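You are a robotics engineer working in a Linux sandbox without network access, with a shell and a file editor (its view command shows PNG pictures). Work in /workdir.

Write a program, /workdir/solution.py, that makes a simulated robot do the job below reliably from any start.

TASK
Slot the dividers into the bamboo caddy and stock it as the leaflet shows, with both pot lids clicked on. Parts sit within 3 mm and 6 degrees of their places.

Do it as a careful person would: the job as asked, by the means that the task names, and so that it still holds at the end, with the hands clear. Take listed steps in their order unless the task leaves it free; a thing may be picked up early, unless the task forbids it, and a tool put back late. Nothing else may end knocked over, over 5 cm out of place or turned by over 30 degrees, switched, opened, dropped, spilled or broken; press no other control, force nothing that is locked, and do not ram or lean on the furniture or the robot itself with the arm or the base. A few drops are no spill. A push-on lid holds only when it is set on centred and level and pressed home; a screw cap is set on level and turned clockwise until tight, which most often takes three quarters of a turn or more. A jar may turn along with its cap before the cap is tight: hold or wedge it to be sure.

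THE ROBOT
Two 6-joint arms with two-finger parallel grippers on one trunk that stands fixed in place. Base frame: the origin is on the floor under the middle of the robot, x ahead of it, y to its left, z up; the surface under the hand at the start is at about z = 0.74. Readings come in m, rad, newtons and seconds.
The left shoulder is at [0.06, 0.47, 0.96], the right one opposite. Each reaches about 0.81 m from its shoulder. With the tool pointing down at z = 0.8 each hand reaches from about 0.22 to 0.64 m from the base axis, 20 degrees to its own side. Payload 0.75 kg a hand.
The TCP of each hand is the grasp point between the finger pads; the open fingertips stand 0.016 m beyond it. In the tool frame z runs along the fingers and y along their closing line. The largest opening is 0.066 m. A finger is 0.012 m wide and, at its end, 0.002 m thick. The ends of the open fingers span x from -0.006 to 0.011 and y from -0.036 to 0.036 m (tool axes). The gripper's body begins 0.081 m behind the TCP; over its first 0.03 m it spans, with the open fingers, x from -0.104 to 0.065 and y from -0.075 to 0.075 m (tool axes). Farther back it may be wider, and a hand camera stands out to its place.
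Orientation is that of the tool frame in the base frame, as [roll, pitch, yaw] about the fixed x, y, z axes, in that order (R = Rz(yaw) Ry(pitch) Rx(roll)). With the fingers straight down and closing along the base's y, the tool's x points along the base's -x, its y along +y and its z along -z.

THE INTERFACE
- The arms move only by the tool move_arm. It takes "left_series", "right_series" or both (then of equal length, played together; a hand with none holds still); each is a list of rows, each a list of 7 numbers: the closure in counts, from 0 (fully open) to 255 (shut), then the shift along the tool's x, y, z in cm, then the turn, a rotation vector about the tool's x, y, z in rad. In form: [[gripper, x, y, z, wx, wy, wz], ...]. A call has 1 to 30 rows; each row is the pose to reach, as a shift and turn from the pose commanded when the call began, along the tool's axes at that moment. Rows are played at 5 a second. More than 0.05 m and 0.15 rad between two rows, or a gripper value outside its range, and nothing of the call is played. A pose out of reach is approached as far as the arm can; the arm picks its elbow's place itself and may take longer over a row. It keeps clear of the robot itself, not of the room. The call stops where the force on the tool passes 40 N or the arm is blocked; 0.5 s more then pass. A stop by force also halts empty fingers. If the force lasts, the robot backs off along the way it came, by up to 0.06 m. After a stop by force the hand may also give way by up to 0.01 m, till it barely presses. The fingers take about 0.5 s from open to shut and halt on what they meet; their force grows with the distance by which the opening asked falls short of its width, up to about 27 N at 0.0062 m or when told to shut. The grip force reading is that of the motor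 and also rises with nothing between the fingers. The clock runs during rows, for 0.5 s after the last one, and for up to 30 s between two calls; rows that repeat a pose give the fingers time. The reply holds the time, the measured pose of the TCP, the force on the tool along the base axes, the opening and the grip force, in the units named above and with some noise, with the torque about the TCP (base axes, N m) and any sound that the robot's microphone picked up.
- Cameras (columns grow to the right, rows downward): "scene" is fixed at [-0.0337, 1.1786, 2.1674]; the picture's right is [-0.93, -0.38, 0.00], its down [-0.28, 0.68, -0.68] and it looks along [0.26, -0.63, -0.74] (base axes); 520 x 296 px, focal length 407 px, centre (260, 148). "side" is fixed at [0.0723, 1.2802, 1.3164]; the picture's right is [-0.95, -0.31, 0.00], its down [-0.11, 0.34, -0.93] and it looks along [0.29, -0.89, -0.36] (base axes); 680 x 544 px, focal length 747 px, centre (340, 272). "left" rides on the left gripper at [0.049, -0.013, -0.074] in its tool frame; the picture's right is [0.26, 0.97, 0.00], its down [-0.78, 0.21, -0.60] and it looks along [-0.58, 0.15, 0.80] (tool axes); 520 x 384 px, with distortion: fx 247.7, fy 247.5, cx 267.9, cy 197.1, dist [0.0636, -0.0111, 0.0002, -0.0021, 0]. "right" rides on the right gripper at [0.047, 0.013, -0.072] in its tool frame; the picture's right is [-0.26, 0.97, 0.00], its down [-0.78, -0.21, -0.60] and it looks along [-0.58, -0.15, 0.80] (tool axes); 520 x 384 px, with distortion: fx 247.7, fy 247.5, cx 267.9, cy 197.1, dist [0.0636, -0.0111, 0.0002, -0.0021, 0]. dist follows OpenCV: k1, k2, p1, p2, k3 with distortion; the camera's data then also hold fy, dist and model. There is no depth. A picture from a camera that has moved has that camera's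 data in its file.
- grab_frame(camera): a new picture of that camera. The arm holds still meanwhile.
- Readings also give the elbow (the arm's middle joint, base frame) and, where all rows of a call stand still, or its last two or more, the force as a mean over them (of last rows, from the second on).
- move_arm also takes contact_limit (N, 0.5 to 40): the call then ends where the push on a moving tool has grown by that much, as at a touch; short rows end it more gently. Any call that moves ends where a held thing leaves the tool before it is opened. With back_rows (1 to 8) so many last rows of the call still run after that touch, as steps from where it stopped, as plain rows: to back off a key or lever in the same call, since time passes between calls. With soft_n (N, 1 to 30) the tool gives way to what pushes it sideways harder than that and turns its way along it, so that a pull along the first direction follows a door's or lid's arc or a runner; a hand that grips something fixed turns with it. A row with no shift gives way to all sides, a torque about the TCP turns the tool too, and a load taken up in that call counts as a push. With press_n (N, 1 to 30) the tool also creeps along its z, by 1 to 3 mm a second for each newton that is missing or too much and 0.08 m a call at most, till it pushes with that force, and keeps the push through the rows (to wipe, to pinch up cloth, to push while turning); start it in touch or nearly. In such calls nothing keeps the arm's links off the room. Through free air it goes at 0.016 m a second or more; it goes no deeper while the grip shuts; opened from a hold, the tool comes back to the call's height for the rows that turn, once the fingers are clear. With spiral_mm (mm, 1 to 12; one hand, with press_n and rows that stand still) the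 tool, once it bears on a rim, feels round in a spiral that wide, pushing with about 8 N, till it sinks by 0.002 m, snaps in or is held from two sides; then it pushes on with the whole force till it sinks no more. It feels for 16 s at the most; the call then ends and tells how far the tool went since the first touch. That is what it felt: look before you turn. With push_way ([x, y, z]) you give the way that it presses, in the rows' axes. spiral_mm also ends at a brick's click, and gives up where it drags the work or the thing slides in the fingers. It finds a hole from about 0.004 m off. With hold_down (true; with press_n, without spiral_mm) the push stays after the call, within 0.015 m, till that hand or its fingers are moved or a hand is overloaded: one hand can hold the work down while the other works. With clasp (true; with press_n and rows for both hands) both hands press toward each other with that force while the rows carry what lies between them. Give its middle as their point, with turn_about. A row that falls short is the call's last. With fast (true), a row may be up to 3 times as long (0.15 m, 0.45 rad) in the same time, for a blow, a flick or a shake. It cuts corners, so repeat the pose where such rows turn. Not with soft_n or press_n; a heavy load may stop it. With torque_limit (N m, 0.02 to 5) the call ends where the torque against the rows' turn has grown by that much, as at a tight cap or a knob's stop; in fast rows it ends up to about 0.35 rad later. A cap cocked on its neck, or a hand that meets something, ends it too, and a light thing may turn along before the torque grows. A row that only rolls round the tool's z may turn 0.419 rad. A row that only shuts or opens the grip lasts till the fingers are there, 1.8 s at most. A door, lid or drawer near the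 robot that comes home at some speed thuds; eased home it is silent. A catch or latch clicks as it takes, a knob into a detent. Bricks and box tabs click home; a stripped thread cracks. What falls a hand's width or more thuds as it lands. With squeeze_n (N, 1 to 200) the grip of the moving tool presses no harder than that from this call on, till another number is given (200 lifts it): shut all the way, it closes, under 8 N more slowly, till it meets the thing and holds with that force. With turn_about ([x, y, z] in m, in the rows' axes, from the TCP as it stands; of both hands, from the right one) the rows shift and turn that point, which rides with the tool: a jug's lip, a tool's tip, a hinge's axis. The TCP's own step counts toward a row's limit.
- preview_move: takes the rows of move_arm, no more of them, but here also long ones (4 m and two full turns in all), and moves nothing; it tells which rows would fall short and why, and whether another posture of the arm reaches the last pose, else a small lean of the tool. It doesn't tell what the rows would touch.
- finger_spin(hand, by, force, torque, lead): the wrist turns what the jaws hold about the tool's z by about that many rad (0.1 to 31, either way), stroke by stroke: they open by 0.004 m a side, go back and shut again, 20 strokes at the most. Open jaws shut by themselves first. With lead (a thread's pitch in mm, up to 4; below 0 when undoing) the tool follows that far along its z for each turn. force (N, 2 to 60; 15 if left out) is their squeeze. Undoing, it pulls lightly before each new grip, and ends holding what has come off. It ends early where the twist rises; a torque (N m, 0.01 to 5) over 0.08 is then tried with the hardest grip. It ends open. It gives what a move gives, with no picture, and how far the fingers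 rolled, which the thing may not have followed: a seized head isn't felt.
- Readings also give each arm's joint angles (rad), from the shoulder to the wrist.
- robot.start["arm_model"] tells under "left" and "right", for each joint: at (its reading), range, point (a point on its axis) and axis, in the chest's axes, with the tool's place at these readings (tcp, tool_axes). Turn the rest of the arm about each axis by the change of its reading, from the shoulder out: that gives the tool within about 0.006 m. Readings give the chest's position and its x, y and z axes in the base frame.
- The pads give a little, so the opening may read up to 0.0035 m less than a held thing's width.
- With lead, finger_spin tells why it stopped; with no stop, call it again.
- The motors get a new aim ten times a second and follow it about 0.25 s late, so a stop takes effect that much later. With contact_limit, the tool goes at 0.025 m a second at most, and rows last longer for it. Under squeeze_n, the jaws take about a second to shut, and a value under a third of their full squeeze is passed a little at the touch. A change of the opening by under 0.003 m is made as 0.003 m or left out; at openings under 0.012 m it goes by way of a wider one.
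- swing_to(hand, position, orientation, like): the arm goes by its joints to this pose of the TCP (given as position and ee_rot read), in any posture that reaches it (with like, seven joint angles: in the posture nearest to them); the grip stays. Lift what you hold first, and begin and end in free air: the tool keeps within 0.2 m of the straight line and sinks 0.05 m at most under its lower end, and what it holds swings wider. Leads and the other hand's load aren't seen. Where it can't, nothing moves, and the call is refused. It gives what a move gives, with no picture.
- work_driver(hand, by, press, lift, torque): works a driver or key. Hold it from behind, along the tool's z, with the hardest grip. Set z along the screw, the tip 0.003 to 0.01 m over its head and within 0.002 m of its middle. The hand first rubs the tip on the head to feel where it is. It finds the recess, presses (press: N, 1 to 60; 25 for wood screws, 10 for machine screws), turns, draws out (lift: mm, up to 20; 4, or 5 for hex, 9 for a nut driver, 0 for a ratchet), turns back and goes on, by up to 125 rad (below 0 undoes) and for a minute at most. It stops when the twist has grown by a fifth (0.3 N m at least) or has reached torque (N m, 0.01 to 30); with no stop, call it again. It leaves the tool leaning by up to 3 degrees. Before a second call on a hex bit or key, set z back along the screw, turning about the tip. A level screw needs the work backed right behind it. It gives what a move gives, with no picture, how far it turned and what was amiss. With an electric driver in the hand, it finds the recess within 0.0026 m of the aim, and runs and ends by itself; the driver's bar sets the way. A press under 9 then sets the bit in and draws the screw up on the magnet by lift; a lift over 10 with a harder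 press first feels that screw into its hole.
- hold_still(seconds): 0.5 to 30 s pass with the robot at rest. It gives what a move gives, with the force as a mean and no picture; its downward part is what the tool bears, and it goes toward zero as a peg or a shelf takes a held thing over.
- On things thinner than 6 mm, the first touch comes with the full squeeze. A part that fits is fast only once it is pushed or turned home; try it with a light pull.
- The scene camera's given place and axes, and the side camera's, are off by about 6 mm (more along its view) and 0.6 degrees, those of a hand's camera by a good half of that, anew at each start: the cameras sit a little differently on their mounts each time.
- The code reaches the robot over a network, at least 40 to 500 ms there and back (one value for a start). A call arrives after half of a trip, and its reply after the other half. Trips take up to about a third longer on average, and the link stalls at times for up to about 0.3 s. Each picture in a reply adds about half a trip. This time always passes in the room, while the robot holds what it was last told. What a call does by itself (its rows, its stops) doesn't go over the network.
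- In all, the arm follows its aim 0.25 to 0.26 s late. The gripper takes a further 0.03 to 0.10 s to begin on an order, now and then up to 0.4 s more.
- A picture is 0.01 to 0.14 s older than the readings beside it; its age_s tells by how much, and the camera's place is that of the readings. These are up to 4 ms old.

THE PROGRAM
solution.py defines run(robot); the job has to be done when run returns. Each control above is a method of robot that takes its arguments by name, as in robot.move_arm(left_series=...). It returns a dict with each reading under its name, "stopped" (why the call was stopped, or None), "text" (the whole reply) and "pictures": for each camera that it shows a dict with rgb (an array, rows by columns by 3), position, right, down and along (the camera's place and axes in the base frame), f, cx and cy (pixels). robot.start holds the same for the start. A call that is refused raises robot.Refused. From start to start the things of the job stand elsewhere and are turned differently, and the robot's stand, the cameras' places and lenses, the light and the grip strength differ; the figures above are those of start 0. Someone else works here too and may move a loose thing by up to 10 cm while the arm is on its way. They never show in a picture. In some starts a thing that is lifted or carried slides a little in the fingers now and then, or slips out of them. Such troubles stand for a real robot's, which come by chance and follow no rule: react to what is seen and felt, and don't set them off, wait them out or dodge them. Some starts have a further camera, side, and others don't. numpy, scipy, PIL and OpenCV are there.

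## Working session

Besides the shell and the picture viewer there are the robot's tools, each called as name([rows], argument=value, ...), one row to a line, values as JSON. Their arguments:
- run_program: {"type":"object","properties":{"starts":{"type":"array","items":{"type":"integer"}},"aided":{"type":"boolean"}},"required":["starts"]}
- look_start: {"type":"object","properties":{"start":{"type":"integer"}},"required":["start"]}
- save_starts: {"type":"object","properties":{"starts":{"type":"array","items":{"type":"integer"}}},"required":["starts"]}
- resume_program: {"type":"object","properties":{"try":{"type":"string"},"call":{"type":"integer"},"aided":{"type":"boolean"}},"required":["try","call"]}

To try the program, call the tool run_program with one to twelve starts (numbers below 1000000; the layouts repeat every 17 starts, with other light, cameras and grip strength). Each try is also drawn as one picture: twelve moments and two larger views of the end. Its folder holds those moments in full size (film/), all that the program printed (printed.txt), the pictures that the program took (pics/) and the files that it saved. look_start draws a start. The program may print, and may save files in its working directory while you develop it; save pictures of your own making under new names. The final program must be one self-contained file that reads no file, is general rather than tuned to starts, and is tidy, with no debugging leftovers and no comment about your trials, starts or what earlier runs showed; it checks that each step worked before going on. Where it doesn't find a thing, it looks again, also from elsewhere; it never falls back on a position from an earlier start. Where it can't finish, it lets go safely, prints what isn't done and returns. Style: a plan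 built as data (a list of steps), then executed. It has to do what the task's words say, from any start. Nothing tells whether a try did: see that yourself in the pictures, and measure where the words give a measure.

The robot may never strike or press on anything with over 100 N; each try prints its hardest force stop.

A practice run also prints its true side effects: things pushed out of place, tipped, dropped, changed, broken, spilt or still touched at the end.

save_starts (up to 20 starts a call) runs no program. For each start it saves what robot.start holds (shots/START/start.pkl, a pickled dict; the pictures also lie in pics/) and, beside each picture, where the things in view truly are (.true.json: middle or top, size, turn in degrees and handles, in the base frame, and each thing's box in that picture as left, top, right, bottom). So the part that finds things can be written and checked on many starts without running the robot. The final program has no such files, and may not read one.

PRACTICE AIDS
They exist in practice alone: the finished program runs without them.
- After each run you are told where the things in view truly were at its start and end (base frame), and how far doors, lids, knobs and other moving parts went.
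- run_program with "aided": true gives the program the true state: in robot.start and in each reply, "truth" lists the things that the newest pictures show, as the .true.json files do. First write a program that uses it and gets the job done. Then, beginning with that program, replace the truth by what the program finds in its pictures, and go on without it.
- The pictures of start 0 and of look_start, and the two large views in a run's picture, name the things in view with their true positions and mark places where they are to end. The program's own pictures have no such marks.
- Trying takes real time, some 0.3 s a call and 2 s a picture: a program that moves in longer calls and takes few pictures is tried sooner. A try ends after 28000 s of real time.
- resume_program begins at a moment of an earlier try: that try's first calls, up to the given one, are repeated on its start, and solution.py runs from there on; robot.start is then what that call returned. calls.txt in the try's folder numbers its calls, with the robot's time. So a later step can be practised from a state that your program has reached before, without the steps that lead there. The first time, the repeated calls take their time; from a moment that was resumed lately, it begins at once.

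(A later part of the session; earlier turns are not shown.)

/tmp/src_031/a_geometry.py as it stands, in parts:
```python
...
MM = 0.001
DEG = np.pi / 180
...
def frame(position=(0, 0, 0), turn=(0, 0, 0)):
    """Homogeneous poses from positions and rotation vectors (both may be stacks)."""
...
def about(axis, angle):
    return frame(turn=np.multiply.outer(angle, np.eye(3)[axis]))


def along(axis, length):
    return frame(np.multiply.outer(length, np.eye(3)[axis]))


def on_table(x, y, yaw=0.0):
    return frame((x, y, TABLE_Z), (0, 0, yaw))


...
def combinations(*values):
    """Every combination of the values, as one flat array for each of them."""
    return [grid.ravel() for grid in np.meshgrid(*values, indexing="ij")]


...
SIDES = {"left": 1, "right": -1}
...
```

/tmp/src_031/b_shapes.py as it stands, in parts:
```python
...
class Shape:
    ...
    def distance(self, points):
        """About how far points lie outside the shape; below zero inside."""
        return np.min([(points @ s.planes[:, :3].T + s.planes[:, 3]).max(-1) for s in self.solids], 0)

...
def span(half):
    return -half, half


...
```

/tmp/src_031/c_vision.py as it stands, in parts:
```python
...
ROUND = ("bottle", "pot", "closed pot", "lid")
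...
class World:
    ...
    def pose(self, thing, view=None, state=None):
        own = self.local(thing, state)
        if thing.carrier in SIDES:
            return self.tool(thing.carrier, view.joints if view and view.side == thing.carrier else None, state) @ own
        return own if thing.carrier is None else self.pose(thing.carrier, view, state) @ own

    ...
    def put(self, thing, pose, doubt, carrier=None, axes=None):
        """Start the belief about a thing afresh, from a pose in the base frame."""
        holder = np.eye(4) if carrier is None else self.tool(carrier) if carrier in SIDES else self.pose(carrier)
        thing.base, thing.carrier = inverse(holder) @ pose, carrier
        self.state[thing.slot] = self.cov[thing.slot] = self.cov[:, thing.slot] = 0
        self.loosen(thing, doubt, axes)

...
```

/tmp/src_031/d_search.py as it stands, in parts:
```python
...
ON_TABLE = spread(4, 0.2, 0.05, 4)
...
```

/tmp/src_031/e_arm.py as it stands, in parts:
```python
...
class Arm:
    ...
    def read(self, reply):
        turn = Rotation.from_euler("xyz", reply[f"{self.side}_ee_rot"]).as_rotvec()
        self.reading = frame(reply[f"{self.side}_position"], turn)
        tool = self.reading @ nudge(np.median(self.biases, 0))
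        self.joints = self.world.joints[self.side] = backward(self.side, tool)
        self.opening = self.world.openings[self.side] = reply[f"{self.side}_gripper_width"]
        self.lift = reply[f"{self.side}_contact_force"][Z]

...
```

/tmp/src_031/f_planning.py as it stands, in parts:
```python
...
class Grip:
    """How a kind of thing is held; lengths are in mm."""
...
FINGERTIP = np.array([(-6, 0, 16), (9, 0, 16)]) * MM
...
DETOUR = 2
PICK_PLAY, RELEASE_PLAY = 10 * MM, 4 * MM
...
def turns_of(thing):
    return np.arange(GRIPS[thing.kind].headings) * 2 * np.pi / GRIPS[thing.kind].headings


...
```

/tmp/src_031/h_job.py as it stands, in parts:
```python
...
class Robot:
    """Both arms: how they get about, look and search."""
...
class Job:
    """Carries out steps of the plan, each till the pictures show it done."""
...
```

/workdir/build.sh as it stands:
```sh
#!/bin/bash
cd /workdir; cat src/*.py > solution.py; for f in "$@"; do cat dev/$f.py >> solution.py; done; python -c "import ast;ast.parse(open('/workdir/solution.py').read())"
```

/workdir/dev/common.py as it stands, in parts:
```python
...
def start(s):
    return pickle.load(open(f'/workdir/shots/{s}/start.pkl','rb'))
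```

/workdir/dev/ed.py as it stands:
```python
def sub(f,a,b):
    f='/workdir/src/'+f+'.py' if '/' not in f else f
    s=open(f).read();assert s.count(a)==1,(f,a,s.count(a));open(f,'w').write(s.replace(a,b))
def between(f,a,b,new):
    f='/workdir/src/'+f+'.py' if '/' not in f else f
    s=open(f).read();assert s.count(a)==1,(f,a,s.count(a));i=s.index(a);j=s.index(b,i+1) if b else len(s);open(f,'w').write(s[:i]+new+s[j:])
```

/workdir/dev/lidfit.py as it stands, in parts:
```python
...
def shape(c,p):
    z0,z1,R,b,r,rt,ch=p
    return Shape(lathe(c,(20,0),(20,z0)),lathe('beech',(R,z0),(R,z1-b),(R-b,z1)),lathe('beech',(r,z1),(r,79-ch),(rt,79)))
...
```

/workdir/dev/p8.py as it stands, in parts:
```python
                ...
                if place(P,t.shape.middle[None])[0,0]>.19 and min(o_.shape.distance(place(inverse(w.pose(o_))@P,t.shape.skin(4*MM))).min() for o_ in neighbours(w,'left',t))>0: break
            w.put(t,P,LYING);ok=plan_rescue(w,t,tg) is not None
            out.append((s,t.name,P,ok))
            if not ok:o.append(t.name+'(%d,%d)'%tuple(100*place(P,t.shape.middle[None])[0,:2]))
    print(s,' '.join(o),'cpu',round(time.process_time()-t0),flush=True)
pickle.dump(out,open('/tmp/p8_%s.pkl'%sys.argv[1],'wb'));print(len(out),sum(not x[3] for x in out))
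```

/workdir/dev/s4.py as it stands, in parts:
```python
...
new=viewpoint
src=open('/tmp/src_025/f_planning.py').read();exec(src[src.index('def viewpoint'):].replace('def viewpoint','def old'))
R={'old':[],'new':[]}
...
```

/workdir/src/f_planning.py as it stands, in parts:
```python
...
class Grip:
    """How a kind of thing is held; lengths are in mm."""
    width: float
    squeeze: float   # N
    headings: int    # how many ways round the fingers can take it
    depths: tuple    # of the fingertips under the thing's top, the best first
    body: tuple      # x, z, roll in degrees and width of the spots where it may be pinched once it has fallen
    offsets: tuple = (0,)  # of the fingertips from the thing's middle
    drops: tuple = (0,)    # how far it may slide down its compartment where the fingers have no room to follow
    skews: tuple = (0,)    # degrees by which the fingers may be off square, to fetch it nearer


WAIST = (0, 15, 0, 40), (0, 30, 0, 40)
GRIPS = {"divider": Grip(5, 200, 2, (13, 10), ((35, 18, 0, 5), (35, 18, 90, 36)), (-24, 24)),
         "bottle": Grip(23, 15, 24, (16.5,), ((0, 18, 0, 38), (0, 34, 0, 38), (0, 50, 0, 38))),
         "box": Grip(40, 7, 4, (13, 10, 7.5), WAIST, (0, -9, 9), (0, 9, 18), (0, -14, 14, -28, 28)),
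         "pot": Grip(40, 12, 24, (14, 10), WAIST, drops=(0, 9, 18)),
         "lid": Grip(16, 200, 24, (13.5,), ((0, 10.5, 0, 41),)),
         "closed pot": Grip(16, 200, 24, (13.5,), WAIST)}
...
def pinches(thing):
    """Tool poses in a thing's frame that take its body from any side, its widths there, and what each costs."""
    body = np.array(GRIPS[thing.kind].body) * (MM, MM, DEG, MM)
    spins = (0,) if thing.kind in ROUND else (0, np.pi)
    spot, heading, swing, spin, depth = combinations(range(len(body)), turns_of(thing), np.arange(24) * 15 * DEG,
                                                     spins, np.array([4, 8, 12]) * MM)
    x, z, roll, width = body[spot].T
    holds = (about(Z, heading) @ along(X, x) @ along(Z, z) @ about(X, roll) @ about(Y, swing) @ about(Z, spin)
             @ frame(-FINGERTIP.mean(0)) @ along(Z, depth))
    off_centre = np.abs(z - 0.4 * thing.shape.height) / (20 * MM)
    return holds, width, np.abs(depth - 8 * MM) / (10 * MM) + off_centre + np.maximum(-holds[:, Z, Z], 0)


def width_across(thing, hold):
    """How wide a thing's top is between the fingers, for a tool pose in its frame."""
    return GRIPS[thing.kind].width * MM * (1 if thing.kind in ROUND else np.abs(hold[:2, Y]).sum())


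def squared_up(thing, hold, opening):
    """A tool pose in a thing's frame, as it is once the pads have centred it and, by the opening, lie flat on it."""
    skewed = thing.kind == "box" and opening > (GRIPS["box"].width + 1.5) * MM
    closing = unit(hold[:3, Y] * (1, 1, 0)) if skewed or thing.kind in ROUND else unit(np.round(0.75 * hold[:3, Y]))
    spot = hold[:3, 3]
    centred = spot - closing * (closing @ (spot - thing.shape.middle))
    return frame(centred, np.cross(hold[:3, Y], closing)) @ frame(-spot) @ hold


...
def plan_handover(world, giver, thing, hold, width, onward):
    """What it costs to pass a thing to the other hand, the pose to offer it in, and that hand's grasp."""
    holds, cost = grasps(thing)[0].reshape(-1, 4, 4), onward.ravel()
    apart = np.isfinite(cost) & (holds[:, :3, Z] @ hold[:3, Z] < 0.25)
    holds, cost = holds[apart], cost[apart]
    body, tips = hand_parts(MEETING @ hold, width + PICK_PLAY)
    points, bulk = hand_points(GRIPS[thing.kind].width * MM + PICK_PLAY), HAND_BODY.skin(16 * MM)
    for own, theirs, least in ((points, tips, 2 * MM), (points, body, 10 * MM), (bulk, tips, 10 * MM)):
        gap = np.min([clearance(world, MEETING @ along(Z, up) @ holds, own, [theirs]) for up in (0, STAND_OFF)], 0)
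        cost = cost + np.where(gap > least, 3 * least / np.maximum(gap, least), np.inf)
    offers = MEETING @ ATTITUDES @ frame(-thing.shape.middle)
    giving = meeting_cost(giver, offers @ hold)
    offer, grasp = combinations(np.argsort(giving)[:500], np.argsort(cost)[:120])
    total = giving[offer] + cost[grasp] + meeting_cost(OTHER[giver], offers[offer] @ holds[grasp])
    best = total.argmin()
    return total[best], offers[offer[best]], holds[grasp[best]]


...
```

```bash
cd /workdir/dev && python - <<'E'
from ed import *
sub('f_planning',"# x, z, roll in degrees and width of the spots where it may be pinched once it has fallen","# x, z, closing axis and width of the spots where it may be pinched once it has fallen")
between('f_planning','WAIST = (0, 15','         "box": Grip','''WAIST = (0, 15, Y, 40), (0, 30, Y, 40)
END_TABS = (81.5, 27, X, 48.5), (30.5, 9, X, 48.5)   # one finger goes into a slot, the other past the divider's end
GRIPS = {"divider": Grip(5, 200, 2, (13, 10), ((35, 18, Y, 5), (35, 18, Z, 36), (80, 18, Z, 36), *END_TABS), (-24, 24)),
         "bottle": Grip(23, 15, 24, (16.5,), ((0, 18, Y, 38), (0, 34, Y, 38), (0, 50, Y, 38))),
''')
sub('f_planning','((0, 10.5, 0, 41),)','((0, 10.5, Y, 41),)')
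between('f_planning','    body = np.array(GRIPS[thing.kind].body)','def width_across','''    body = np.array(GRIPS[thing.kind].body)
    spins = (0,) if thing.kind in ROUND else (0, np.pi)
    spot, heading, swing, spin, depth = combinations(range(len(body)), turns_of(thing), np.arange(24) * 15 * DEG,
                                                     spins, np.array([4, 8, 12]) * MM)
    x, z, axis, width = (body[spot] * (MM, MM, 1, MM)).T
    closing = np.eye(3)[axis.astype(int)]
    middles = about(Z, heading) @ along(X, x) @ along(Z, z) @ frame(turn=np.cross((0, np.pi / 2, 0), closing))
    holds = middles @ about(Y, swing) @ about(Z, spin) @ frame(-FINGERTIP.mean(0)) @ along(Z, depth)
    inner, *tips = (thing.shape.distance((middles @ along(Y, way * (width + PICK_PLAY) / 2))[:, :3, 3])
                    for way in (0, -1, 1))
    fits = (inner < 0) & (np.min(tips, 0) > 0)
    cost = (np.abs(depth - 8 * MM) / (10 * MM) + np.abs(z - 0.4 * thing.shape.height) / (20 * MM)
            + np.maximum(-holds[:, Z, Z], 0) + x / 0.1 + DETOUR * closing[:, X])
    return holds[fits], width[fits], cost[fits]


''')
sub('f_planning',"closing * (closing @ (spot - thing.shape.middle))","closing * np.clip(closing @ (spot - thing.shape.middle), *span(PICK_PLAY / 2))")
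E
sed -i 's/if t.kind==.closed pot.: continue/if t.kind!="divider": break/; s/ok=plan_rescue(w,t,tg) is not None/r=plan_rescue(w,t,tg);ok=r is not None;n48+=ok and r[2]>.04/; s/;out=\[\]/;out=[];n48=0/; s/print(len(out),/print(n48,len(out),/' p8.py
(OMP_NUM_THREADS=1 timeout 570 python p8.py 0 1 2 3 4 5 6 7 8 > /tmp/a.txt 2>&1 &  OMP_NUM_THREADS=1 timeout 570 python p8.py 9 10 11 12 13 14 15 16 > /tmp/b.txt 2>&1; wait); cat /tmp/a.txt /tmp/b.txt
```

```text
Traceback (most recent call last):
  File "/workdir/dev/p8.py", line 15, in <module>
    w.put(t,P,LYING);r=plan_rescue(w,t,tg);ok=r is not None;n48+=ok and r[2]>.04
                       ~~~~~~~~~~~^^^^^^^^
  File "/workdir/src/f_planning.py", line 305, in plan_rescue
    total = cost[i] + plan_handover(world, side, thing, holds[i], widths[i], onward)[0]
                      ~~~~~~~~~~~~~^^^^^^^^^^^^^^^^^^^^^^^^^^^^^^^^^^^^^^^^^^^^^^^^^
  File "/workdir/src/f_planning.py", line 287, in plan_handover
    best = total.argmin()
ValueError: attempt to get argmin of an empty sequence
Traceback (most recent call last):
  File "/workdir/dev/p8.py", line 15, in <module>
    w.put(t,P,LYING);r=plan_rescue(w,t,tg);ok=r is not None;n48+=ok and r[2]>.04
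                       ~~~~~~~~~~~^^^^^^^^
  File "/workdir/src/f_planning.py", line 305, in plan_rescue
    total = cost[i] + plan_handover(world, side, thing, holds[i], widths[i], onward)[0]
                      ~~~~~~~~~~~~~^^^^^^^^^^^^^^^^^^^^^^^^^^^^^^^^^^^^^^^^^^^^^^^^^
  File "/workdir/src/f_planning.py", line 287, in plan_handover
    best = total.argmin()
ValueError: attempt to get argmin of an empty sequence
```

```bash
cd /workdir/dev && python - <<'E'
from ed import *
sub('f_planning',"    holds, cost = holds[apart], cost[apart]\n","    if not apart.any():\n        return np.inf, None, None\n    holds, cost = holds[apart], cost[apart]\n")
E
sed -i "s/if not ok:o.append(t.name+'(%d,%d)'%tuple(100\*place(P,t.shape.middle\[None\])\[0,:2\]))/if not ok:o.append(t.name[0]+'(%d,%d,top%+.1f)'%(*(100*place(P,t.shape.middle[None])[0,:2]),P[0,2]))/" p8.py
(OMP_NUM_THREADS=1 timeout 570 python p8.py 0 1 2 3 4 5 6 7 8 > /tmp/a.txt 2>&1 &  OMP_NUM_THREADS=1 timeout 570 python p8.py 9 10 11 12 13 14 15 16 > /tmp/b.txt 2>&1; wait); cat /tmp/a.txt /tmp/b.txt
```

```text
0  cpu 14
1 s(21,29,top+1.0) cpu 16
2 s(19,12,top+0.8) s(19,19,top+1.0) cpu 17
3  cpu 15
missing 4 pot lid
4  cpu 17
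5  cpu 13
6 s(20,28,top+1.0) cpu 13
7  cpu 16
8 l(19,-10,top+0.9) cpu 11
26 108 5
9  cpu 11
10 s(19,20,top+0.9) cpu 16
11 s(20,32,top+1.0) cpu 15
12  cpu 18
13  cpu 16
14  cpu 12
15 s(19,29,top+0.9) s(19,26,top+1.0) s(19,26,top+1.0) s(21,32,top+1.0) cpu 13
16  cpu 17
22 96 6
```

```bash
cd /workdir && ./build.sh && cat dev/topple.py && cat dev/footer.py
```

```text
# ======== practice: lay each part down on its side first
_FULL=PLAN;PLAN=[PLAN[i] for i in(0,2,5,8,10,12)]
def _topple(job,step):
    R=job.robot;w=job.world;t=job.part_for(step);rng=np.random.default_rng(int(abs(w.pose(t)[0,3])*1e6));H=grasps(t)[0].reshape(-1,4,4);ways=picks(w,t,w.pose(t));best=(np.inf,)
    lean={'divider':40,'lid':100}.get(t.kind,55)*DEG;S=t.shape.skin(8*MM)
    for k in range(4000):
        P=about(Z,rng.uniform(0,7))@about(X,lean)@frame(-t.shape.middle);P[:2,3]+=rng.uniform((.27,-.45),(.5,.45));P[2,3]+=TABLE_Z+(.012 if t.kind=='lid' else .004)-place(P,S)[:,2].min()
        if (np.r_[P[:2,3],1]@w.table.T).max()>.03 or min(o.shape.distance(place(inverse(w.pose(o))@P,S)).min() for o in neighbours(w,'left',t))<.04-k*5e-6: continue
        for side in SIDES:
            c=ways[side][0].ravel();i=np.flatnonzero(c<6)
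            if len(i):
                i=rng.choice(i,60);e=effort(w,side,P@H[i],.066,t)[0]+c[i]
                if e.min()<best[0]: best=(e.min(),side,H[i[e.argmin()]],P)
        if best[0]<3+k*.005: break
    else: return
    _,side,g,P=best;arm=R.arms[side];R.pick(t,side,g,width_across(t,g));R.rise(arm,.02);tool=P@inverse(w.local(t))
    R.travel(arm,w.joints_for(side,along(Z,.04)@tool));arm.reach(tool,TCP);arm.set_fingers(FULL_OPENING);w.lose(t);R.rise(arm,.05);builtins.print('laid',t.name,_S['calls'])
_co=Job.carry_out
def _c(job,step):
    if step not in job.parts:
        try: _topple(job,step)
        except Trouble as e: builtins.print('topple',e);job.robot.recover(e)
    try: _co(job,step)
    except Trouble as e: builtins.print(e);job.leave()
Job.carry_out=_c
Job.inspect=lambda j:True


# ======== dev footer
import pickle,time,traceback,sys,os,builtins
np.set_printoptions(precision=1,suppress=True,linewidth=200,formatter={'float':lambda x:'%.1f'%x})
_log=open('log.txt','w');_S={'n':0,'calls':0,'truth':None,'t':0,'goal':None};_M=[]
def L(*a): builtins.print(*a,file=_log,flush=True)
def print(*a): L('##',*a);builtins.print(str(a[0]).replace('Trying again, as the','T:')[:60])
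class _R:
    def __init__(s,r): s.r=r;s.start=r.start;s.Refused=r.Refused
    def __getattr__(s,n):
        def f(**k):
            r=getattr(s.r,n)(**k);_S['calls']+=1;_S['t']=r.get('time',_S['t'])
            if n!='grab_frame': _S['last']=r
            else:
                _S['truth']=K=r.get('truth')
                for x in (K['things'] if isinstance(K,dict) else K or []): _S.setdefault('all',{})[x['name']]=x
            x=[l for l in r['text'].split('\n') if not any(l.startswith(p) for p in('time','left_','right_','chest','left ','right ','stops so far'))]
            if x and n!='grab_frame': L('   text:',*x)
            return r
        return f
def _f(T): s=step_of(T);return np.r_[s[:3]/MM,s[3:]/DEG]
def _wrap(c,n,after=None,before=None):
    o=getattr(c,n)
    def f(s,*a,**k):
        b=before(s,*a,**k) if before else None
        r=o(s,*a,**k)
        if after: after(s,r,b,*a,**k)
        return r
    setattr(c,n,f)
def _snap(w): return w.state.copy(),w.cov.copy(),[(t.base,t.carrier.name if isinstance(t.carrier,Thing) else t.carrier) for t in w.things],dict(w.joints),dict(w.pictured),[t.name for t in w.things]
_AL={'caddy':'bamboo caddy','shampoo':'mini shampoo','conditioner':'mini conditioner','shower gel':'mini shower gel','lotion':'mini lotion','pad pot':'cotton pad pot','lid':'pot lid','long rest':'slotted rest','short rest':'slotted rest'}
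def _true(w,t):
    K=_S['truth'];K=K['things'] if isinstance(K,dict) else K or []
    n=t.name.rstrip(' 123');c=[k for k in K if k['name']==_AL.get(n,n)];m=place(w.pose(t),t.shape.middle[None])[0]
    if c: k=min(c,key=lambda k:length(k['centre']-m));return k,(m-k['centre'])/MM
def _short(n): return n.replace('divider','d').replace(' ','')
def _saveview(v,b,w):
    _S['n']+=1;os.makedirs('ov',exist_ok=True);d=dict(v.__dict__);d['rgb']=v.rgb.astype(np.float16);d['hand']=_open(v);d['blinds']=[b.base for b in v.blinds]+[w.openings[OTHER[v.side]]]
    pickle.dump((d,b,_snap(w)),open('ov/%03d.pkl'%_S['n'],'wb'))
def _open(v): return 2*np.abs(v.hand.shape.solids[0].corners[0,1])
def _look(j,r,b,arm,*a,**k):
    v=_S['view'];w=j.world;f=_S.get('focus');_saveview(v,b,w);o=[]
    if f and w.knows(f):
        if _S['goal']:
            base,seat=_S['goal'];o+=['| rel',_f(inverse(w.place_on(base,seat))@w.pose(f))]
        if f.carrier in SIDES: o+=['hand',_f(inverse(w.local(f))@f.base)[[0,1,2,4]]*-1]
        x=_true(w,f)
        if x: o+=['| err',x[1],'tilt',x[0]['tilt'],'z',np.array(x[0]['foot_top_z'])/MM-740]
    L('  look',_S['n'],arm.side[0],' '.join('%s=%d'%(_short(t.name),100*x) for t,x in r.items() if t is f or x<.45),*o)
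_wrap(Arm,'picture',lambda a,r,b:_S.update(view=r))
_wrap(Robot,'look',_look,lambda j,*a,**k:_snap(j.world))
def _F(a): return np.array(_S['last'][a.side+'_contact_force']).round().astype(int)
_wrap(Arm,'reach',lambda a,r,b,pose,*x,**k:L('    reach z=%.1f'%((pose[2,3]-TABLE_Z)/MM),np.r_[r[:3]/MM,r[3:]/DEG],'F',_F(a)))
_wrap(Arm,'trim',lambda a,r,b,*x,**k:L('    trim',_S['calls']-b),lambda *a,**k:_S['calls'])
_wrap(Arm,'dip',lambda a,r,b,d,*x,**k:L('    dip %.1f went %.1f'%(d/MM,(b-forward(a.side,a.joints)[2,3])/MM),_F(a)),lambda a,*x,**k:forward(a.side,a.joints)[2,3])
_wrap(Arm,'press',lambda a,r,b,*x,**k:L('    press',len(_M)-b[1],*['%s %s'%((forward(a.side,m[1])[:3,3]-b[0])/MM,m[3]) for m in _M[b[1]:][-3:]]),lambda a,*x,**k:(forward(a.side,a.joints)[:3,3],len(_M)))
_wrap(Arm,'follow',lambda a,r,b,path,pace,learn=True:_M.append((a.side,b,path[-1],a.joints.copy(),a.aim.copy(),a.way.copy(),learn,len(path),pace)),lambda a,*x,**k:a.joints.copy())
_wrap(Arm,'play',lambda a,r,b,*x,**k:_M.append((a.side,a.joints.copy(),a.aim.copy(),_S['last'][a.side+'_contact_force'],_S['last'][a.side+'_moment'])))
def _gap(a,path,pace,learn=True):
    w=a.world;Q=densified(a.side,[a.joints,*path],.015,.08);T=w.tool(a.side,Q);up=along(Z,1.)
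    if length(T[:,:3,3]-w.tool(OTHER[a.side])[:3,3]).min()<.4:
        g=clearance(w,up@T,hand_points(a.opening),hand_parts(up@w.tool(OTHER[a.side]),w.openings[OTHER[a.side]]))/MM;_S['gap']=min(_S.get('gap',99),g.min())
        if g.min()<14: L('    GAP',a.side,'%.0f'%g.min(),'at',g.argmin(),'of',len(g))
    _S['elbow']=min(_S.get('elbow',99),Q[:,2].min()/DEG)
_wrap(Arm,'follow',None,_gap)
_wrap(Arm,'set_fingers',lambda a,r,b,o,*x:o or L('    fingers -> %.1f'%(a.opening/MM),_S['last'][a.side+'_finger_force']))
def _pick0(j,t,side,g,width): _S['focus']=t;_S['goal']=None;L('PICK',t.name,side,'tilt %d'%(lean_of(g@about(X,np.pi))/DEG+.5),'^' if g[2,0]>.01 else 'v',g[:3,3]/MM,'call',_S['calls'],'t',_S['t'])
_wrap(Robot,'pick',None,_pick0)
_wrap(Robot,'hand_over',lambda j,r,b,*a:L('  HANDED call',_S['calls']),lambda j,t,*a:L('HANDOVER',t.name,'call',_S['calls']))
_tp=try_pose
def try_pose(w,t,V,pose,doubt,carrier):
    r=_tp(w,t,V,pose,doubt,carrier)
    if r>.3: L('    guess',_short(t.name),'F' if doubt is PROPPED else 'L' if doubt is LYING else 'S' if carrier else 'T','%d'%(100*r),'lean %d'%(lean_of(w.pose(t))/DEG),place(w.pose(t),t.shape.middle[None])[0]/MM)
    return r
_id=identify
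def identify(w,t,V,G,*a):
    if a:
        _S['k']=_S.get('k',0)+1;os.makedirs('fall',exist_ok=True);D=[]
        for v in V[:12]: d=dict(v.__dict__);d['rgb']=v.rgb.astype(np.float16);d['hand']=_open(v);d['blinds']=[b.base for b in v.blinds]+[w.openings[OTHER[v.side]]];D.append(d)
        K=_S['truth'];pickle.dump((t.name,D,_snap(w),t.last,None,K['things'] if isinstance(K,dict) else K),open('fall/%d.pkl'%_S['k'],'wb'))
    return _id(w,t,V,G,*a)
def _place0(p): t,b,s=p.thing,p.base,p.seat;_S['focus']=t;_S['goal']=b,s;L('PLACE',t.name,b and b.name,s[:3,3]/MM,'call',_S['calls'])
_wrap(Placing,'run',None,_place0)
_wrap(Placing,'let_go',None,lambda p:L('  LETGO drop %d'%(p.drop/MM)))
_wrap(Robot,'search',lambda j,r,b,t,*a:L('  found',j.world.pose(t)[:3,3]/MM,'call',_S['calls']),lambda j,t,*a:L('SEARCH',t.name,'call',_S['calls']))
_wrap(Robot,'survey',lambda j,r,b:L('SURVEY missing',[t.name for t in j.world.things if not j.world.knows(t)],'call',_S['calls']))
_wrap(World,'refit',lambda w,r,b,v,t,s,*a:r>s and L('    refit',_short(t.name),'%d->%d'%(100*s,100*r),_f(inverse(b)@w.local(t))),lambda w,v,t,*a:w.local(t))
_wrap(Robot,'__init__',lambda j,r,b,x:pickle.dump({s:a.mount for s,a in j.arms.items()},open('mounts.pkl','wb')))
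def _rep(j,r,b):
    w=j.world;L('INSPECT',r,'call',_S['calls']);A=_S.get('all',{});c=A.get('bamboo caddy');W=[]
    if c and w.knows(j.robot.caddy):
        y=c['yaw']*DEG+np.clip(wrap(yaw_of(w.pose(j.robot.caddy))-c['yaw']*DEG),-.5*DEG,.5*DEG);C=inverse(on_table(*c['centre'][:2],y))
    for st in dict.fromkeys(PLAN):
        t=j.parts.get(st)
        if t and w.knows(t) and t.kind not in('divider','lid'):
            k=c and A.get(_AL.get(t.name,t.name));e=(place(C,np.array([k['centre']]))[0]/MM-st.place[:3])[:2] if k else np.zeros(2)
            f=_f(inverse(st.seat)@w.local(t));L('   ',t.name,f,'true',e);W.append('%.1f/%.1f'%(length(f[:2]),length(e)))
    builtins.print(r,*W)
_wrap(Job,'inspect',_rep,lambda j:_S.update(focus=None))
_run=run
def run(robot):
    t0=time.time()
    try: _run(_R(robot))
    except Exception: L(traceback.format_exc()[-900:]);builtins.print(traceback.format_exc()[-200:])
    pickle.dump(_M,open('moves.pkl','wb'))
    builtins.print('gap %d elbow %d'%(_S.get('gap',99),_S.get('elbow',99)),'calls',_S['calls'],'clock',_S['t'],'cpu',round(time.process_time()),'wall',round(time.time()-t0))
```

run_program(starts=[2047])

```text
start 2047: the program ran to its end; ended at 1455 s after 751 calls; force stops 0; side effects: none; picture: runs/032_start2047/film.png
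truly, at the start (base frame, m): bamboo caddy middle [0.471, -0.005, 0.762], turned 170.0 degrees; long divider middle [0.284, -0.107, 0.764], turned -95.0 degrees; short divider middle [0.309, 0.203, 0.764], turned -123.0 degrees; short divider middle [0.342, 0.181, 0.764], turned -123.0 degrees; short divider middle [0.376, 0.16, 0.764], turned -123.0 degrees; mini shampoo middle [0.489, -0.237, 0.785], turned 46.0 degrees; mini conditioner middle [0.582, -0.414, 0.785], turned -151.0 degrees; mini shower gel middle [0.407, -0.203, 0.785], turned -14.0 degrees; mini lotion middle [0.364, -0.505, 0.785], turned -160.0 degrees; swab pot middle [0.364, 0.37, 0.769], turned -128.0 degrees; cotton pad pot middle [0.55, 0.156, 0.769], turned -173.0 degrees; shower cap box middle [0.411, -0.407, 0.77], turned -21.0 degrees; bath cube box middle [0.491, -0.137, 0.77], turned 26.0 degrees; pot lid middle [0.637, 0.201, 0.754], turned 82.0 degrees; pot lid middle [0.61, 0.336, 0.754], turned -155.0 degrees; slotted rest middle [0.342, 0.181, 0.748], turned -123.0 degrees
truly, at the end (base frame, m): bamboo caddy middle [0.473, -0.01, 0.762], turned 170.0 degrees; long divider middle [0.473, -0.011, 0.766], turned -10.0 degrees; short divider middle [0.423, -0.002, 0.766], turned -100.0 degrees; short divider middle [0.473, -0.011, 0.766], turned -100.0 degrees; short divider middle [0.523, -0.02, 0.766], turned -100.0 degrees; mini shampoo middle [0.543, -0.05, 0.793], turned 36.0 degrees; mini conditioner middle [0.493, -0.041, 0.793], turned -101.0 degrees; mini shower gel middle [0.443, -0.031, 0.793], turned 7.0 degrees; mini lotion middle [0.393, -0.021, 0.793], turned -65.0 degrees; swab pot middle [0.552, 0.001, 0.777], turned 177.0 degrees; cotton pad pot middle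 [0.402, 0.026, 0.777], turned 163.0 degrees; shower cap box middle [0.503, 0.01, 0.778], turned -9.0 degrees; bath cube box middle [0.451, 0.02, 0.778], turned -10.0 degrees; pot lid middle [0.552, 0.001, 0.813], turned 85.0 degrees; pot lid middle [0.402, 0.026, 0.813], turned 135.0 degrees; slotted rest middle [0.339, 0.184, 0.748], turned -122.0 degrees
Trying again, as the pad pot isn't where it was.
The caddy is stocked and both lids are clicked on.
```

```bash
cd /workdir && cat > dev/lostdiv.py <<'E'

# ======== practice: resumed after the long divider has fallen
PLAN=PLAN[:1];Job.inspect=lambda j:True
_sv=Robot.survey
def _s(R):
    t=R.named['long divider'];t.base=t.carrier=None;i=R.world.things.index(t);R.world.things.remove(t);_sv(R);R.world.things.insert(i,t);t.last=along(Z,.08)@R.world.pose(R.named['long rest'])
Robot.survey=_s
E
./build.sh footer lostdiv
```

```text
(no output)
```

resume_program(try="031_start2047", call=78, aided=true)

```text
start 2047: the program ran to its end; ended at 192 s after 0 calls; force stops 0; side effects: none; picture: runs/033_start2047/film.png
truly, at the start (base frame, m): bamboo caddy middle [0.471, -0.005, 0.762], turned 170.0 degrees; long divider middle [0.284, -0.107, 0.764], turned -95.0 degrees; short divider middle [0.309, 0.203, 0.764], turned -123.0 degrees; short divider middle [0.342, 0.181, 0.764], turned -123.0 degrees; short divider middle [0.376, 0.16, 0.764], turned -123.0 degrees; mini shampoo middle [0.489, -0.237, 0.785], turned 46.0 degrees; mini conditioner middle [0.582, -0.414, 0.785], turned -151.0 degrees; mini shower gel middle [0.407, -0.203, 0.785], turned -14.0 degrees; mini lotion middle [0.364, -0.505, 0.785], turned -160.0 degrees; swab pot middle [0.364, 0.37, 0.769], turned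 -128.0 degrees; cotton pad pot middle [0.55, 0.156, 0.769], turned -173.0 degrees; shower cap box middle [0.411, -0.407, 0.77], turned -21.0 degrees; bath cube box middle [0.491, -0.137, 0.77], turned 26.0 degrees; pot lid middle [0.637, 0.201, 0.754], turned 82.0 degrees; pot lid middle [0.61, 0.336, 0.754], turned -155.0 degrees; slotted rest middle [0.342, 0.181, 0.748], turned -123.0 degrees
truly, at the end (base frame, m): bamboo caddy middle [0.471, -0.005, 0.762], turned 170.0 degrees; long divider middle [0.218, -0.099, 0.742], turned -79.0 degrees; short divider middle [0.309, 0.203, 0.764], turned -123.0 degrees; short divider middle [0.342, 0.181, 0.764], turned -123.0 degrees; short divider middle [0.376, 0.16, 0.764], turned -123.0 degrees; mini shampoo middle [0.489, -0.237, 0.785], turned 46.0 degrees; mini conditioner middle [0.582, -0.414, 0.785], turned -151.0 degrees; mini shower gel middle [0.407, -0.203, 0.785], turned -14.0 degrees; mini lotion middle [0.364, -0.505, 0.785], turned -160.0 degrees; swab pot middle [0.364, 0.37, 0.769], turned -128.0 degrees; cotton pad pot middle [0.55, 0.156, 0.769], turned -173.0 degrees; shower cap box middle [0.411, -0.407, 0.77], turned -21.0 degrees; bath cube box middle [0.491, -0.137, 0.77], turned 26.0 degrees; pot lid middle [0.637, 0.201, 0.754], turned 82.0 degrees; pot lid middle [0.61, 0.336, 0.754], turned -155.0 degrees; slotted rest middle [0.282, -0.106, 0.748], turned -94.0 degrees
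59, in __init__
    self.mount = inverse(self.reading) @ camera_pose(robot.start["pictures"][side])
                                                     ~~~~~~~~~~~~~~~~~~~~~~~^^^^^^
KeyError: 'left'

gap 99 elbow 99 calls 0 clock 0 cpu 1 wall 0
```

```bash
cd /workdir && cat >> dev/lostdiv.py <<'E'
_run2=run
def run(robot):
    for s in SIDES: robot.start['pictures'][s]=robot.grab_frame(camera=s)['pictures'][s]
    _run2(robot)
E
./build.sh footer lostdiv
```

```text
(no output)
```

resume_program(try="031_start2047", call=78, aided=true)

```text
start 2047: the program ran to its end; ended at 489 s after 135 calls; force stops 0; side effects: none; picture: runs/034_start2047/film.png
truly, at the start (base frame, m): bamboo caddy middle [0.471, -0.005, 0.762], turned 170.0 degrees; long divider middle [0.284, -0.107, 0.764], turned -95.0 degrees; short divider middle [0.309, 0.203, 0.764], turned -123.0 degrees; short divider middle [0.342, 0.181, 0.764], turned -123.0 degrees; short divider middle [0.376, 0.16, 0.764], turned -123.0 degrees; mini shampoo middle [0.489, -0.237, 0.785], turned 46.0 degrees; mini conditioner middle [0.582, -0.414, 0.785], turned -151.0 degrees; mini shower gel middle [0.407, -0.203, 0.785], turned -14.0 degrees; mini lotion middle [0.364, -0.505, 0.785], turned -160.0 degrees; swab pot middle [0.364, 0.37, 0.769], turned -128.0 degrees; cotton pad pot middle [0.55, 0.156, 0.769], turned -173.0 degrees; shower cap box middle [0.411, -0.407, 0.77], turned -21.0 degrees; bath cube box middle [0.491, -0.137, 0.77], turned 26.0 degrees; pot lid middle [0.637, 0.201, 0.754], turned 82.0 degrees; pot lid middle [0.61, 0.336, 0.754], turned -155.0 degrees; slotted rest middle [0.342, 0.181, 0.748], turned -123.0 degrees
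truly, at the end (base frame, m): bamboo caddy middle [0.471, -0.005, 0.762], turned 170.0 degrees; long divider middle [0.218, -0.099, 0.742], turned -79.0 degrees; short divider middle [0.309, 0.203, 0.764], turned -123.0 degrees; short divider middle [0.342, 0.181, 0.764], turned -123.0 degrees; short divider middle [0.376, 0.16, 0.764], turned -123.0 degrees; mini shampoo middle [0.489, -0.237, 0.785], turned 46.0 degrees; mini conditioner middle [0.582, -0.414, 0.785], turned -151.0 degrees; mini shower gel middle [0.407, -0.203, 0.785], turned -14.0 degrees; mini lotion middle [0.364, -0.505, 0.785], turned -160.0 degrees; swab pot middle [0.364, 0.37, 0.769], turned -128.0 degrees; cotton pad pot middle [0.55, 0.156, 0.769], turned -173.0 degrees; shower cap box middle [0.411, -0.407, 0.77], turned -21.0 degrees; bath cube box middle [0.491, -0.137, 0.77], turned 26.0 degrees; pot lid middle [0.637, 0.201, 0.754], turned 82.0 degrees; pot lid middle [0.61, 0.336, 0.754], turned -155.0 degrees; slotted rest middle [0.342, 0.181, 0.748], turned -123.0 degrees
Stopping, as matmul: Input operand 0 does not have enough di
Not done: long divider on the caddy
gap 99 elbow 45 calls 133 clock 489.0 cpu 43 wall 186
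```

```bash
cd /workdir && python - <<'E'
s=open('dev/lostdiv.py').read()
i=s.index("    t=R.named");j=s.index("Robot.survey=_s")
s=s[:i]+"""    w=R.world;t,r=R.named['long divider'],R.named['long rest'];t.base=t.carrier=None;A=w.things[:];w.things.remove(t);w.things.remove(r);_sv(R);w.things[:]=A
    w.put(r,on_table(.282,-.106,-94*DEG),ON_TABLE);t.last=along(Z,.08)@w.pose(r)
"""+s[j:]
open('dev/lostdiv.py','w').write(s)
E
./build.sh footer lostdiv
```

```text
(no output)
```

resume_program(try="031_start2047", call=78, aided=true)

```text
start 2047: the program ran to its end; ended at 571 s after 193 calls; force stops 0; side effects: none; picture: runs/035_start2047/film.png
truly, at the start (base frame, m): bamboo caddy middle [0.471, -0.005, 0.762], turned 170.0 degrees; long divider middle [0.284, -0.107, 0.764], turned -95.0 degrees; short divider middle [0.309, 0.203, 0.764], turned -123.0 degrees; short divider middle [0.342, 0.181, 0.764], turned -123.0 degrees; short divider middle [0.376, 0.16, 0.764], turned -123.0 degrees; mini shampoo middle [0.489, -0.237, 0.785], turned 46.0 degrees; mini conditioner middle [0.582, -0.414, 0.785], turned -151.0 degrees; mini shower gel middle [0.407, -0.203, 0.785], turned -14.0 degrees; mini lotion middle [0.364, -0.505, 0.785], turned -160.0 degrees; swab pot middle [0.364, 0.37, 0.769], turned -128.0 degrees; cotton pad pot middle [0.55, 0.156, 0.769], turned -173.0 degrees; shower cap box middle [0.411, -0.407, 0.77], turned -21.0 degrees; bath cube box middle [0.491, -0.137, 0.77], turned 26.0 degrees; pot lid middle [0.637, 0.201, 0.754], turned 82.0 degrees; pot lid middle [0.61, 0.336, 0.754], turned -155.0 degrees; slotted rest middle [0.342, 0.181, 0.748], turned -123.0 degrees
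truly, at the end (base frame, m): bamboo caddy middle [0.472, -0.009, 0.762], turned 171.0 degrees; long divider middle [0.473, -0.01, 0.766], turned -9.0 degrees; short divider middle [0.309, 0.203, 0.764], turned -123.0 degrees; short divider middle [0.342, 0.181, 0.764], turned -123.0 degrees; short divider middle [0.376, 0.16, 0.764], turned -123.0 degrees; mini shampoo middle [0.489, -0.237, 0.785], turned 46.0 degrees; mini conditioner middle [0.582, -0.414, 0.785], turned -151.0 degrees; mini shower gel middle [0.407, -0.203, 0.785], turned -14.0 degrees; mini lotion middle [0.364, -0.505, 0.785], turned -160.0 degrees; swab pot middle [0.364, 0.37, 0.769], turned -128.0 degrees; cotton pad pot middle [0.55, 0.156, 0.769], turned -173.0 degrees; shower cap box middle [0.411, -0.407, 0.77], turned -21.0 degrees; bath cube box middle [0.491, -0.137, 0.77], turned 26.0 degrees; pot lid middle [0.637, 0.201, 0.754], turned 82.0 degrees; pot lid middle [0.61, 0.336, 0.754], turned -155.0 degrees; slotted rest middle [0.342, 0.181, 0.748], turned -123.0 degrees
The caddy is stocked and both lids are clicked on.
gap 18 elbow 46 calls 191 clock 571.0 cpu 45 wall 267
```

```bash
cd /workdir && cut -c1-200 runs/035_start2047/log.txt | head -70
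```

```text
    guess shampoo T 96 lean 0 [488.1 -235.7 785.0]
    guess conditioner T 87 lean 0 [582.1 -411.9 785.0]
    guess conditioner T 30 lean 0 [581.4 -422.2 785.0]
    guess showergel T 98 lean 0 [405.9 -203.5 784.9]
    guess lotion T 91 lean 0 [363.5 -505.5 785.0]
    guess showercapbox T 94 lean 0 [411.2 -406.1 770.0]
    guess bathcubebox T 94 lean 0 [489.4 -136.5 769.9]
    guess swabpot T 84 lean 0 [359.4 370.2 769.0]
    guess padpot T 88 lean 0 [547.3 158.0 769.0]
    guess shortrest T 90 lean 0 [339.0 182.0 748.0]
    guess lid1 T 96 lean 0 [607.8 338.1 754.0]
    guess lid2 T 88 lean 0 [635.3 202.9 754.0]
SURVEY missing [] call 58
SEARCH long divider call 58
    guess longd T 30 lean 0 [217.6 -95.7 758.0]
    guess longd T 37 lean 0 [213.2 -71.4 758.0]
    guess longd L 30 lean 0 [228.7 -80.8 758.8]
    guess longd L 92 lean 89 [217.6 -98.6 742.9]
  found [235.3 -95.2 742.8] call 69
PICK long divider right tilt 105 ^ [81.5 11.2 22.4] call 69 t 358.0
  look 1 r longd=99 | err [-0.7 -0.1 0.9] tilt 90 z [0.0 5.0]
    reach z=40.3 [-0.9 -0.0 -0.9 -0.2 0.0 -0.1] F [3 2 6]
  look 2 r longd=96 | err [-0.8 -0.3 0.9] tilt 90 z [0.0 5.0]
    reach z=30.2 [-0.6 -0.6 0.0 0.1 0.1 0.0] F [3 2 6]
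    trim 1
    reach z=19.2 [0.1 -0.2 -0.7 0.3 -0.1 0.2] F [3 2 6]
    reach z=14.2 [0.4 -0.2 -2.0 0.3 -0.2 -0.3] F [ 4  4 12]
    fingers -> 47.6 33.2
HANDOVER long divider call 81
    reach z=36.3 [-0.8 -0.7 2.9 0.1 0.2 0.2] F [  4   5 -10]
  look 3 r  hand [-0.0 0.0 -0.0 0.0] | err [-0.8 -2.1 0.7] tilt 90 z [16.0 22.0]
  look 4 l longd=94 hand [-0.8 -0.8 2.8 2.2] | err [-5.0 2.3 5.1] tilt 41 z [219.0 286.0]
  look 5 r  hand [-1.0 -0.6 2.9 2.5] | err [-4.3 1.8 3.6] tilt 41 z [219.0 286.0]
    reach z=320.2 [0.0 1.5 -0.2 -0.2 -0.2 0.3] F [2 0 6]
  look 6 l longd=94 hand [0.1 0.1 2.3 -1.3] | err [-3.9 1.2 3.2] tilt 41 z [219.0 286.0]
    reach z=286.5 [-0.5 1.4 0.6 -0.1 -0.4 -0.0] F [-8  7  1]
  look 7 l longd=98 hand [-0.2 0.5 1.8 -1.3] | err [-3.5 0.9 1.9] tilt 41 z [219.0 286.0]
    reach z=278.4 [-0.4 0.4 0.0 0.0 -0.1 -0.1] F [-10   9   0]
    trim 1
    reach z=270.0 [-0.2 1.4 0.1 -0.2 0.1 0.2] F [-12  11  -1]
    reach z=266.2 [-0.6 -0.2 1.0 -0.1 -0.1 -0.1] F [-10  10  -1]
    fingers -> 3.9 33.1
    reach z=319.4 [1.5 0.3 -0.0 -0.3 -0.1 -0.5] F [-2  1 -8]
  HANDED call 102
PLACE long divider caddy [0.0 0.0 8.0] call 102
    reach z=285.4 [0.2 -0.9 -0.1 -0.2 0.0 0.2] F [ 2 -2 -8]
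  look 8 l shortd2=10 shortd3=0 | rel [-0.3 -0.7 55.5 0.1 0.0 -0.1] hand [-0.0 0.0 -0.0 0.0] | err [-1.5 0.6 2.9] tilt 1 z [58.0 100.0]
  look 9 r longd=78 | rel [-1.3 -0.6 53.3 0.1 1.6 -0.1] hand [-0.9 0.1 -2.2 1.6] | err [-1.8 0.8 0.6] tilt 1 z [58.0 100.0]
    reach z=51.3 [-0.0 -0.3 0.1 0.0 -0.0 -0.2] F [ 2 -2  4]
    trim 2
  look 10 r longd=84 | rel [-0.2 -0.3 39.1 0.1 -0.3 -0.1] hand [-0.8 0.3 -2.1 1.5] | err [-2.1 0.7 0.5] tilt 0 z [46.0 84.0]
    dip 7.6 went 5.1 [-1  1  5]
    reach z=35.3 [1.2 -0.4 4.6 0.1 -0.8 0.3] F [-5  8  7]
  look 11 r longd=68 | rel [1.4 0.1 31.5 0.2 -0.9 0.0] hand [-0.4 0.3 -2.3 1.4] | err [-1.5 1.3 -0.2] tilt 1 z [38.0 77.0]
    reach z=56.3 [-0.2 -1.3 -0.2 -0.4 -0.0 0.4] F [ 1 -2 -9]
  look 12 l shortd1=33 shortd2=0 | rel [0.4 -1.4 47.6 -0.4 -0.1 0.5] hand [-0.4 0.3 -2.3 1.4] | err [-1.8 0.3 0.9] tilt 1 z [55.0 92.0]
  look 13 r longd=76 | rel [0.2 -1.3 47.6 -0.2 -0.3 0.5] hand [-0.6 0.4 -2.3 1.2] | err [-2.0 0.3 0.9] tilt 1 z [55.0 92.0]
    reach z=51.3 [0.9 1.6 -0.9 0.6 -0.1 0.4] F [-12  19   2]
    trim 5
  look 14 r longd=88 | rel [0.9 -0.5 40.7 -0.2 -0.3 -0.1] hand [-0.6 0.5 -2.2 0.9] | err [-2.0 0.7 -0.0] tilt 1 z [48.0 85.0]
    dip 9.1 went 5.2 [-9 13  3]
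    reach z=35.3 [2.3 -0.1 6.8 -0.2 -0.3 0.3] F [-6  9  9]
  look 15 r longd=75 | rel [2.2 -0.2 33.7 -0.2 -0.1 0.2] hand [-0.7 0.4 -2.3 1.1] | err [-1.6 0.7 -0.0] tilt 0 z [41.0 78.0]
    reach z=56.3 [-1.1 -0.4 -1.8 -0.2 0.4 -0.1] F [ 3 -5 -9]
  look 16 l shortd1=40 shortd2=1 | rel [-0.6 -0.4 46.1 -0.1 0.4 -0.1] hand [-0.6 0.4 -2.4 1.1] | err [-1.5 1.3 0.4] tilt 1 z [54.0 91.0]
  look 17 r longd=77 | rel [-0.9 -0.3 46.2 -0.0 0.5 -0.0] hand [-0.8 0.5 -2.3 1.2] | err [-1.6 1.3 0.5] tilt 1 z [54.0 91.0]
    reach z=51.3 [0.9 -1.8 2.4 -0.5 0.1 -0.0] F [-3  3  5]
    trim 3
  look 18 r longd=89 | rel [2.4 -0.8 41.6 -0.6 -0.6 0.1] hand [-0.7 0.5 -2.3 1.1] | err [-1.8 1.3 -0.1] tilt 2 z [48.0 87.0]
    dip 10.7 went 6.3 [0 0 3]
```

View /workdir/runs/035_start2047/film.png

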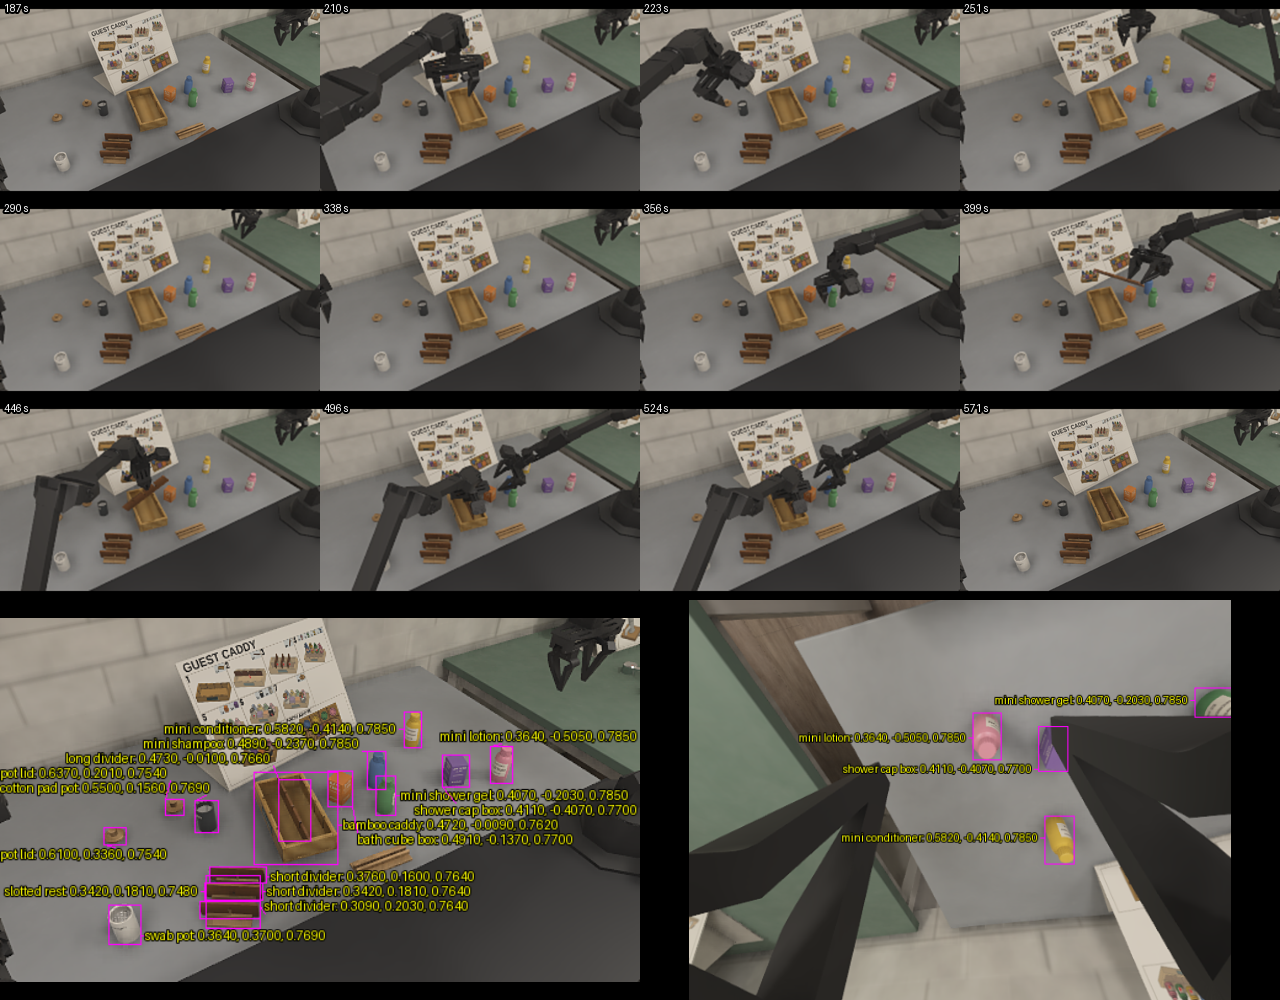

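```bash
cd /workdir && cat > dev/tabs.py <<'E'

# ======== practice: dividers only, and only the pinches near their ends
import dataclasses
PLAN=_FULL[:4];GRIPS['divider']=dataclasses.replace(GRIPS['divider'],body=GRIPS['divider'].body[2:])
E
./build.sh footer topple tabs
```

```text
(no output)
```

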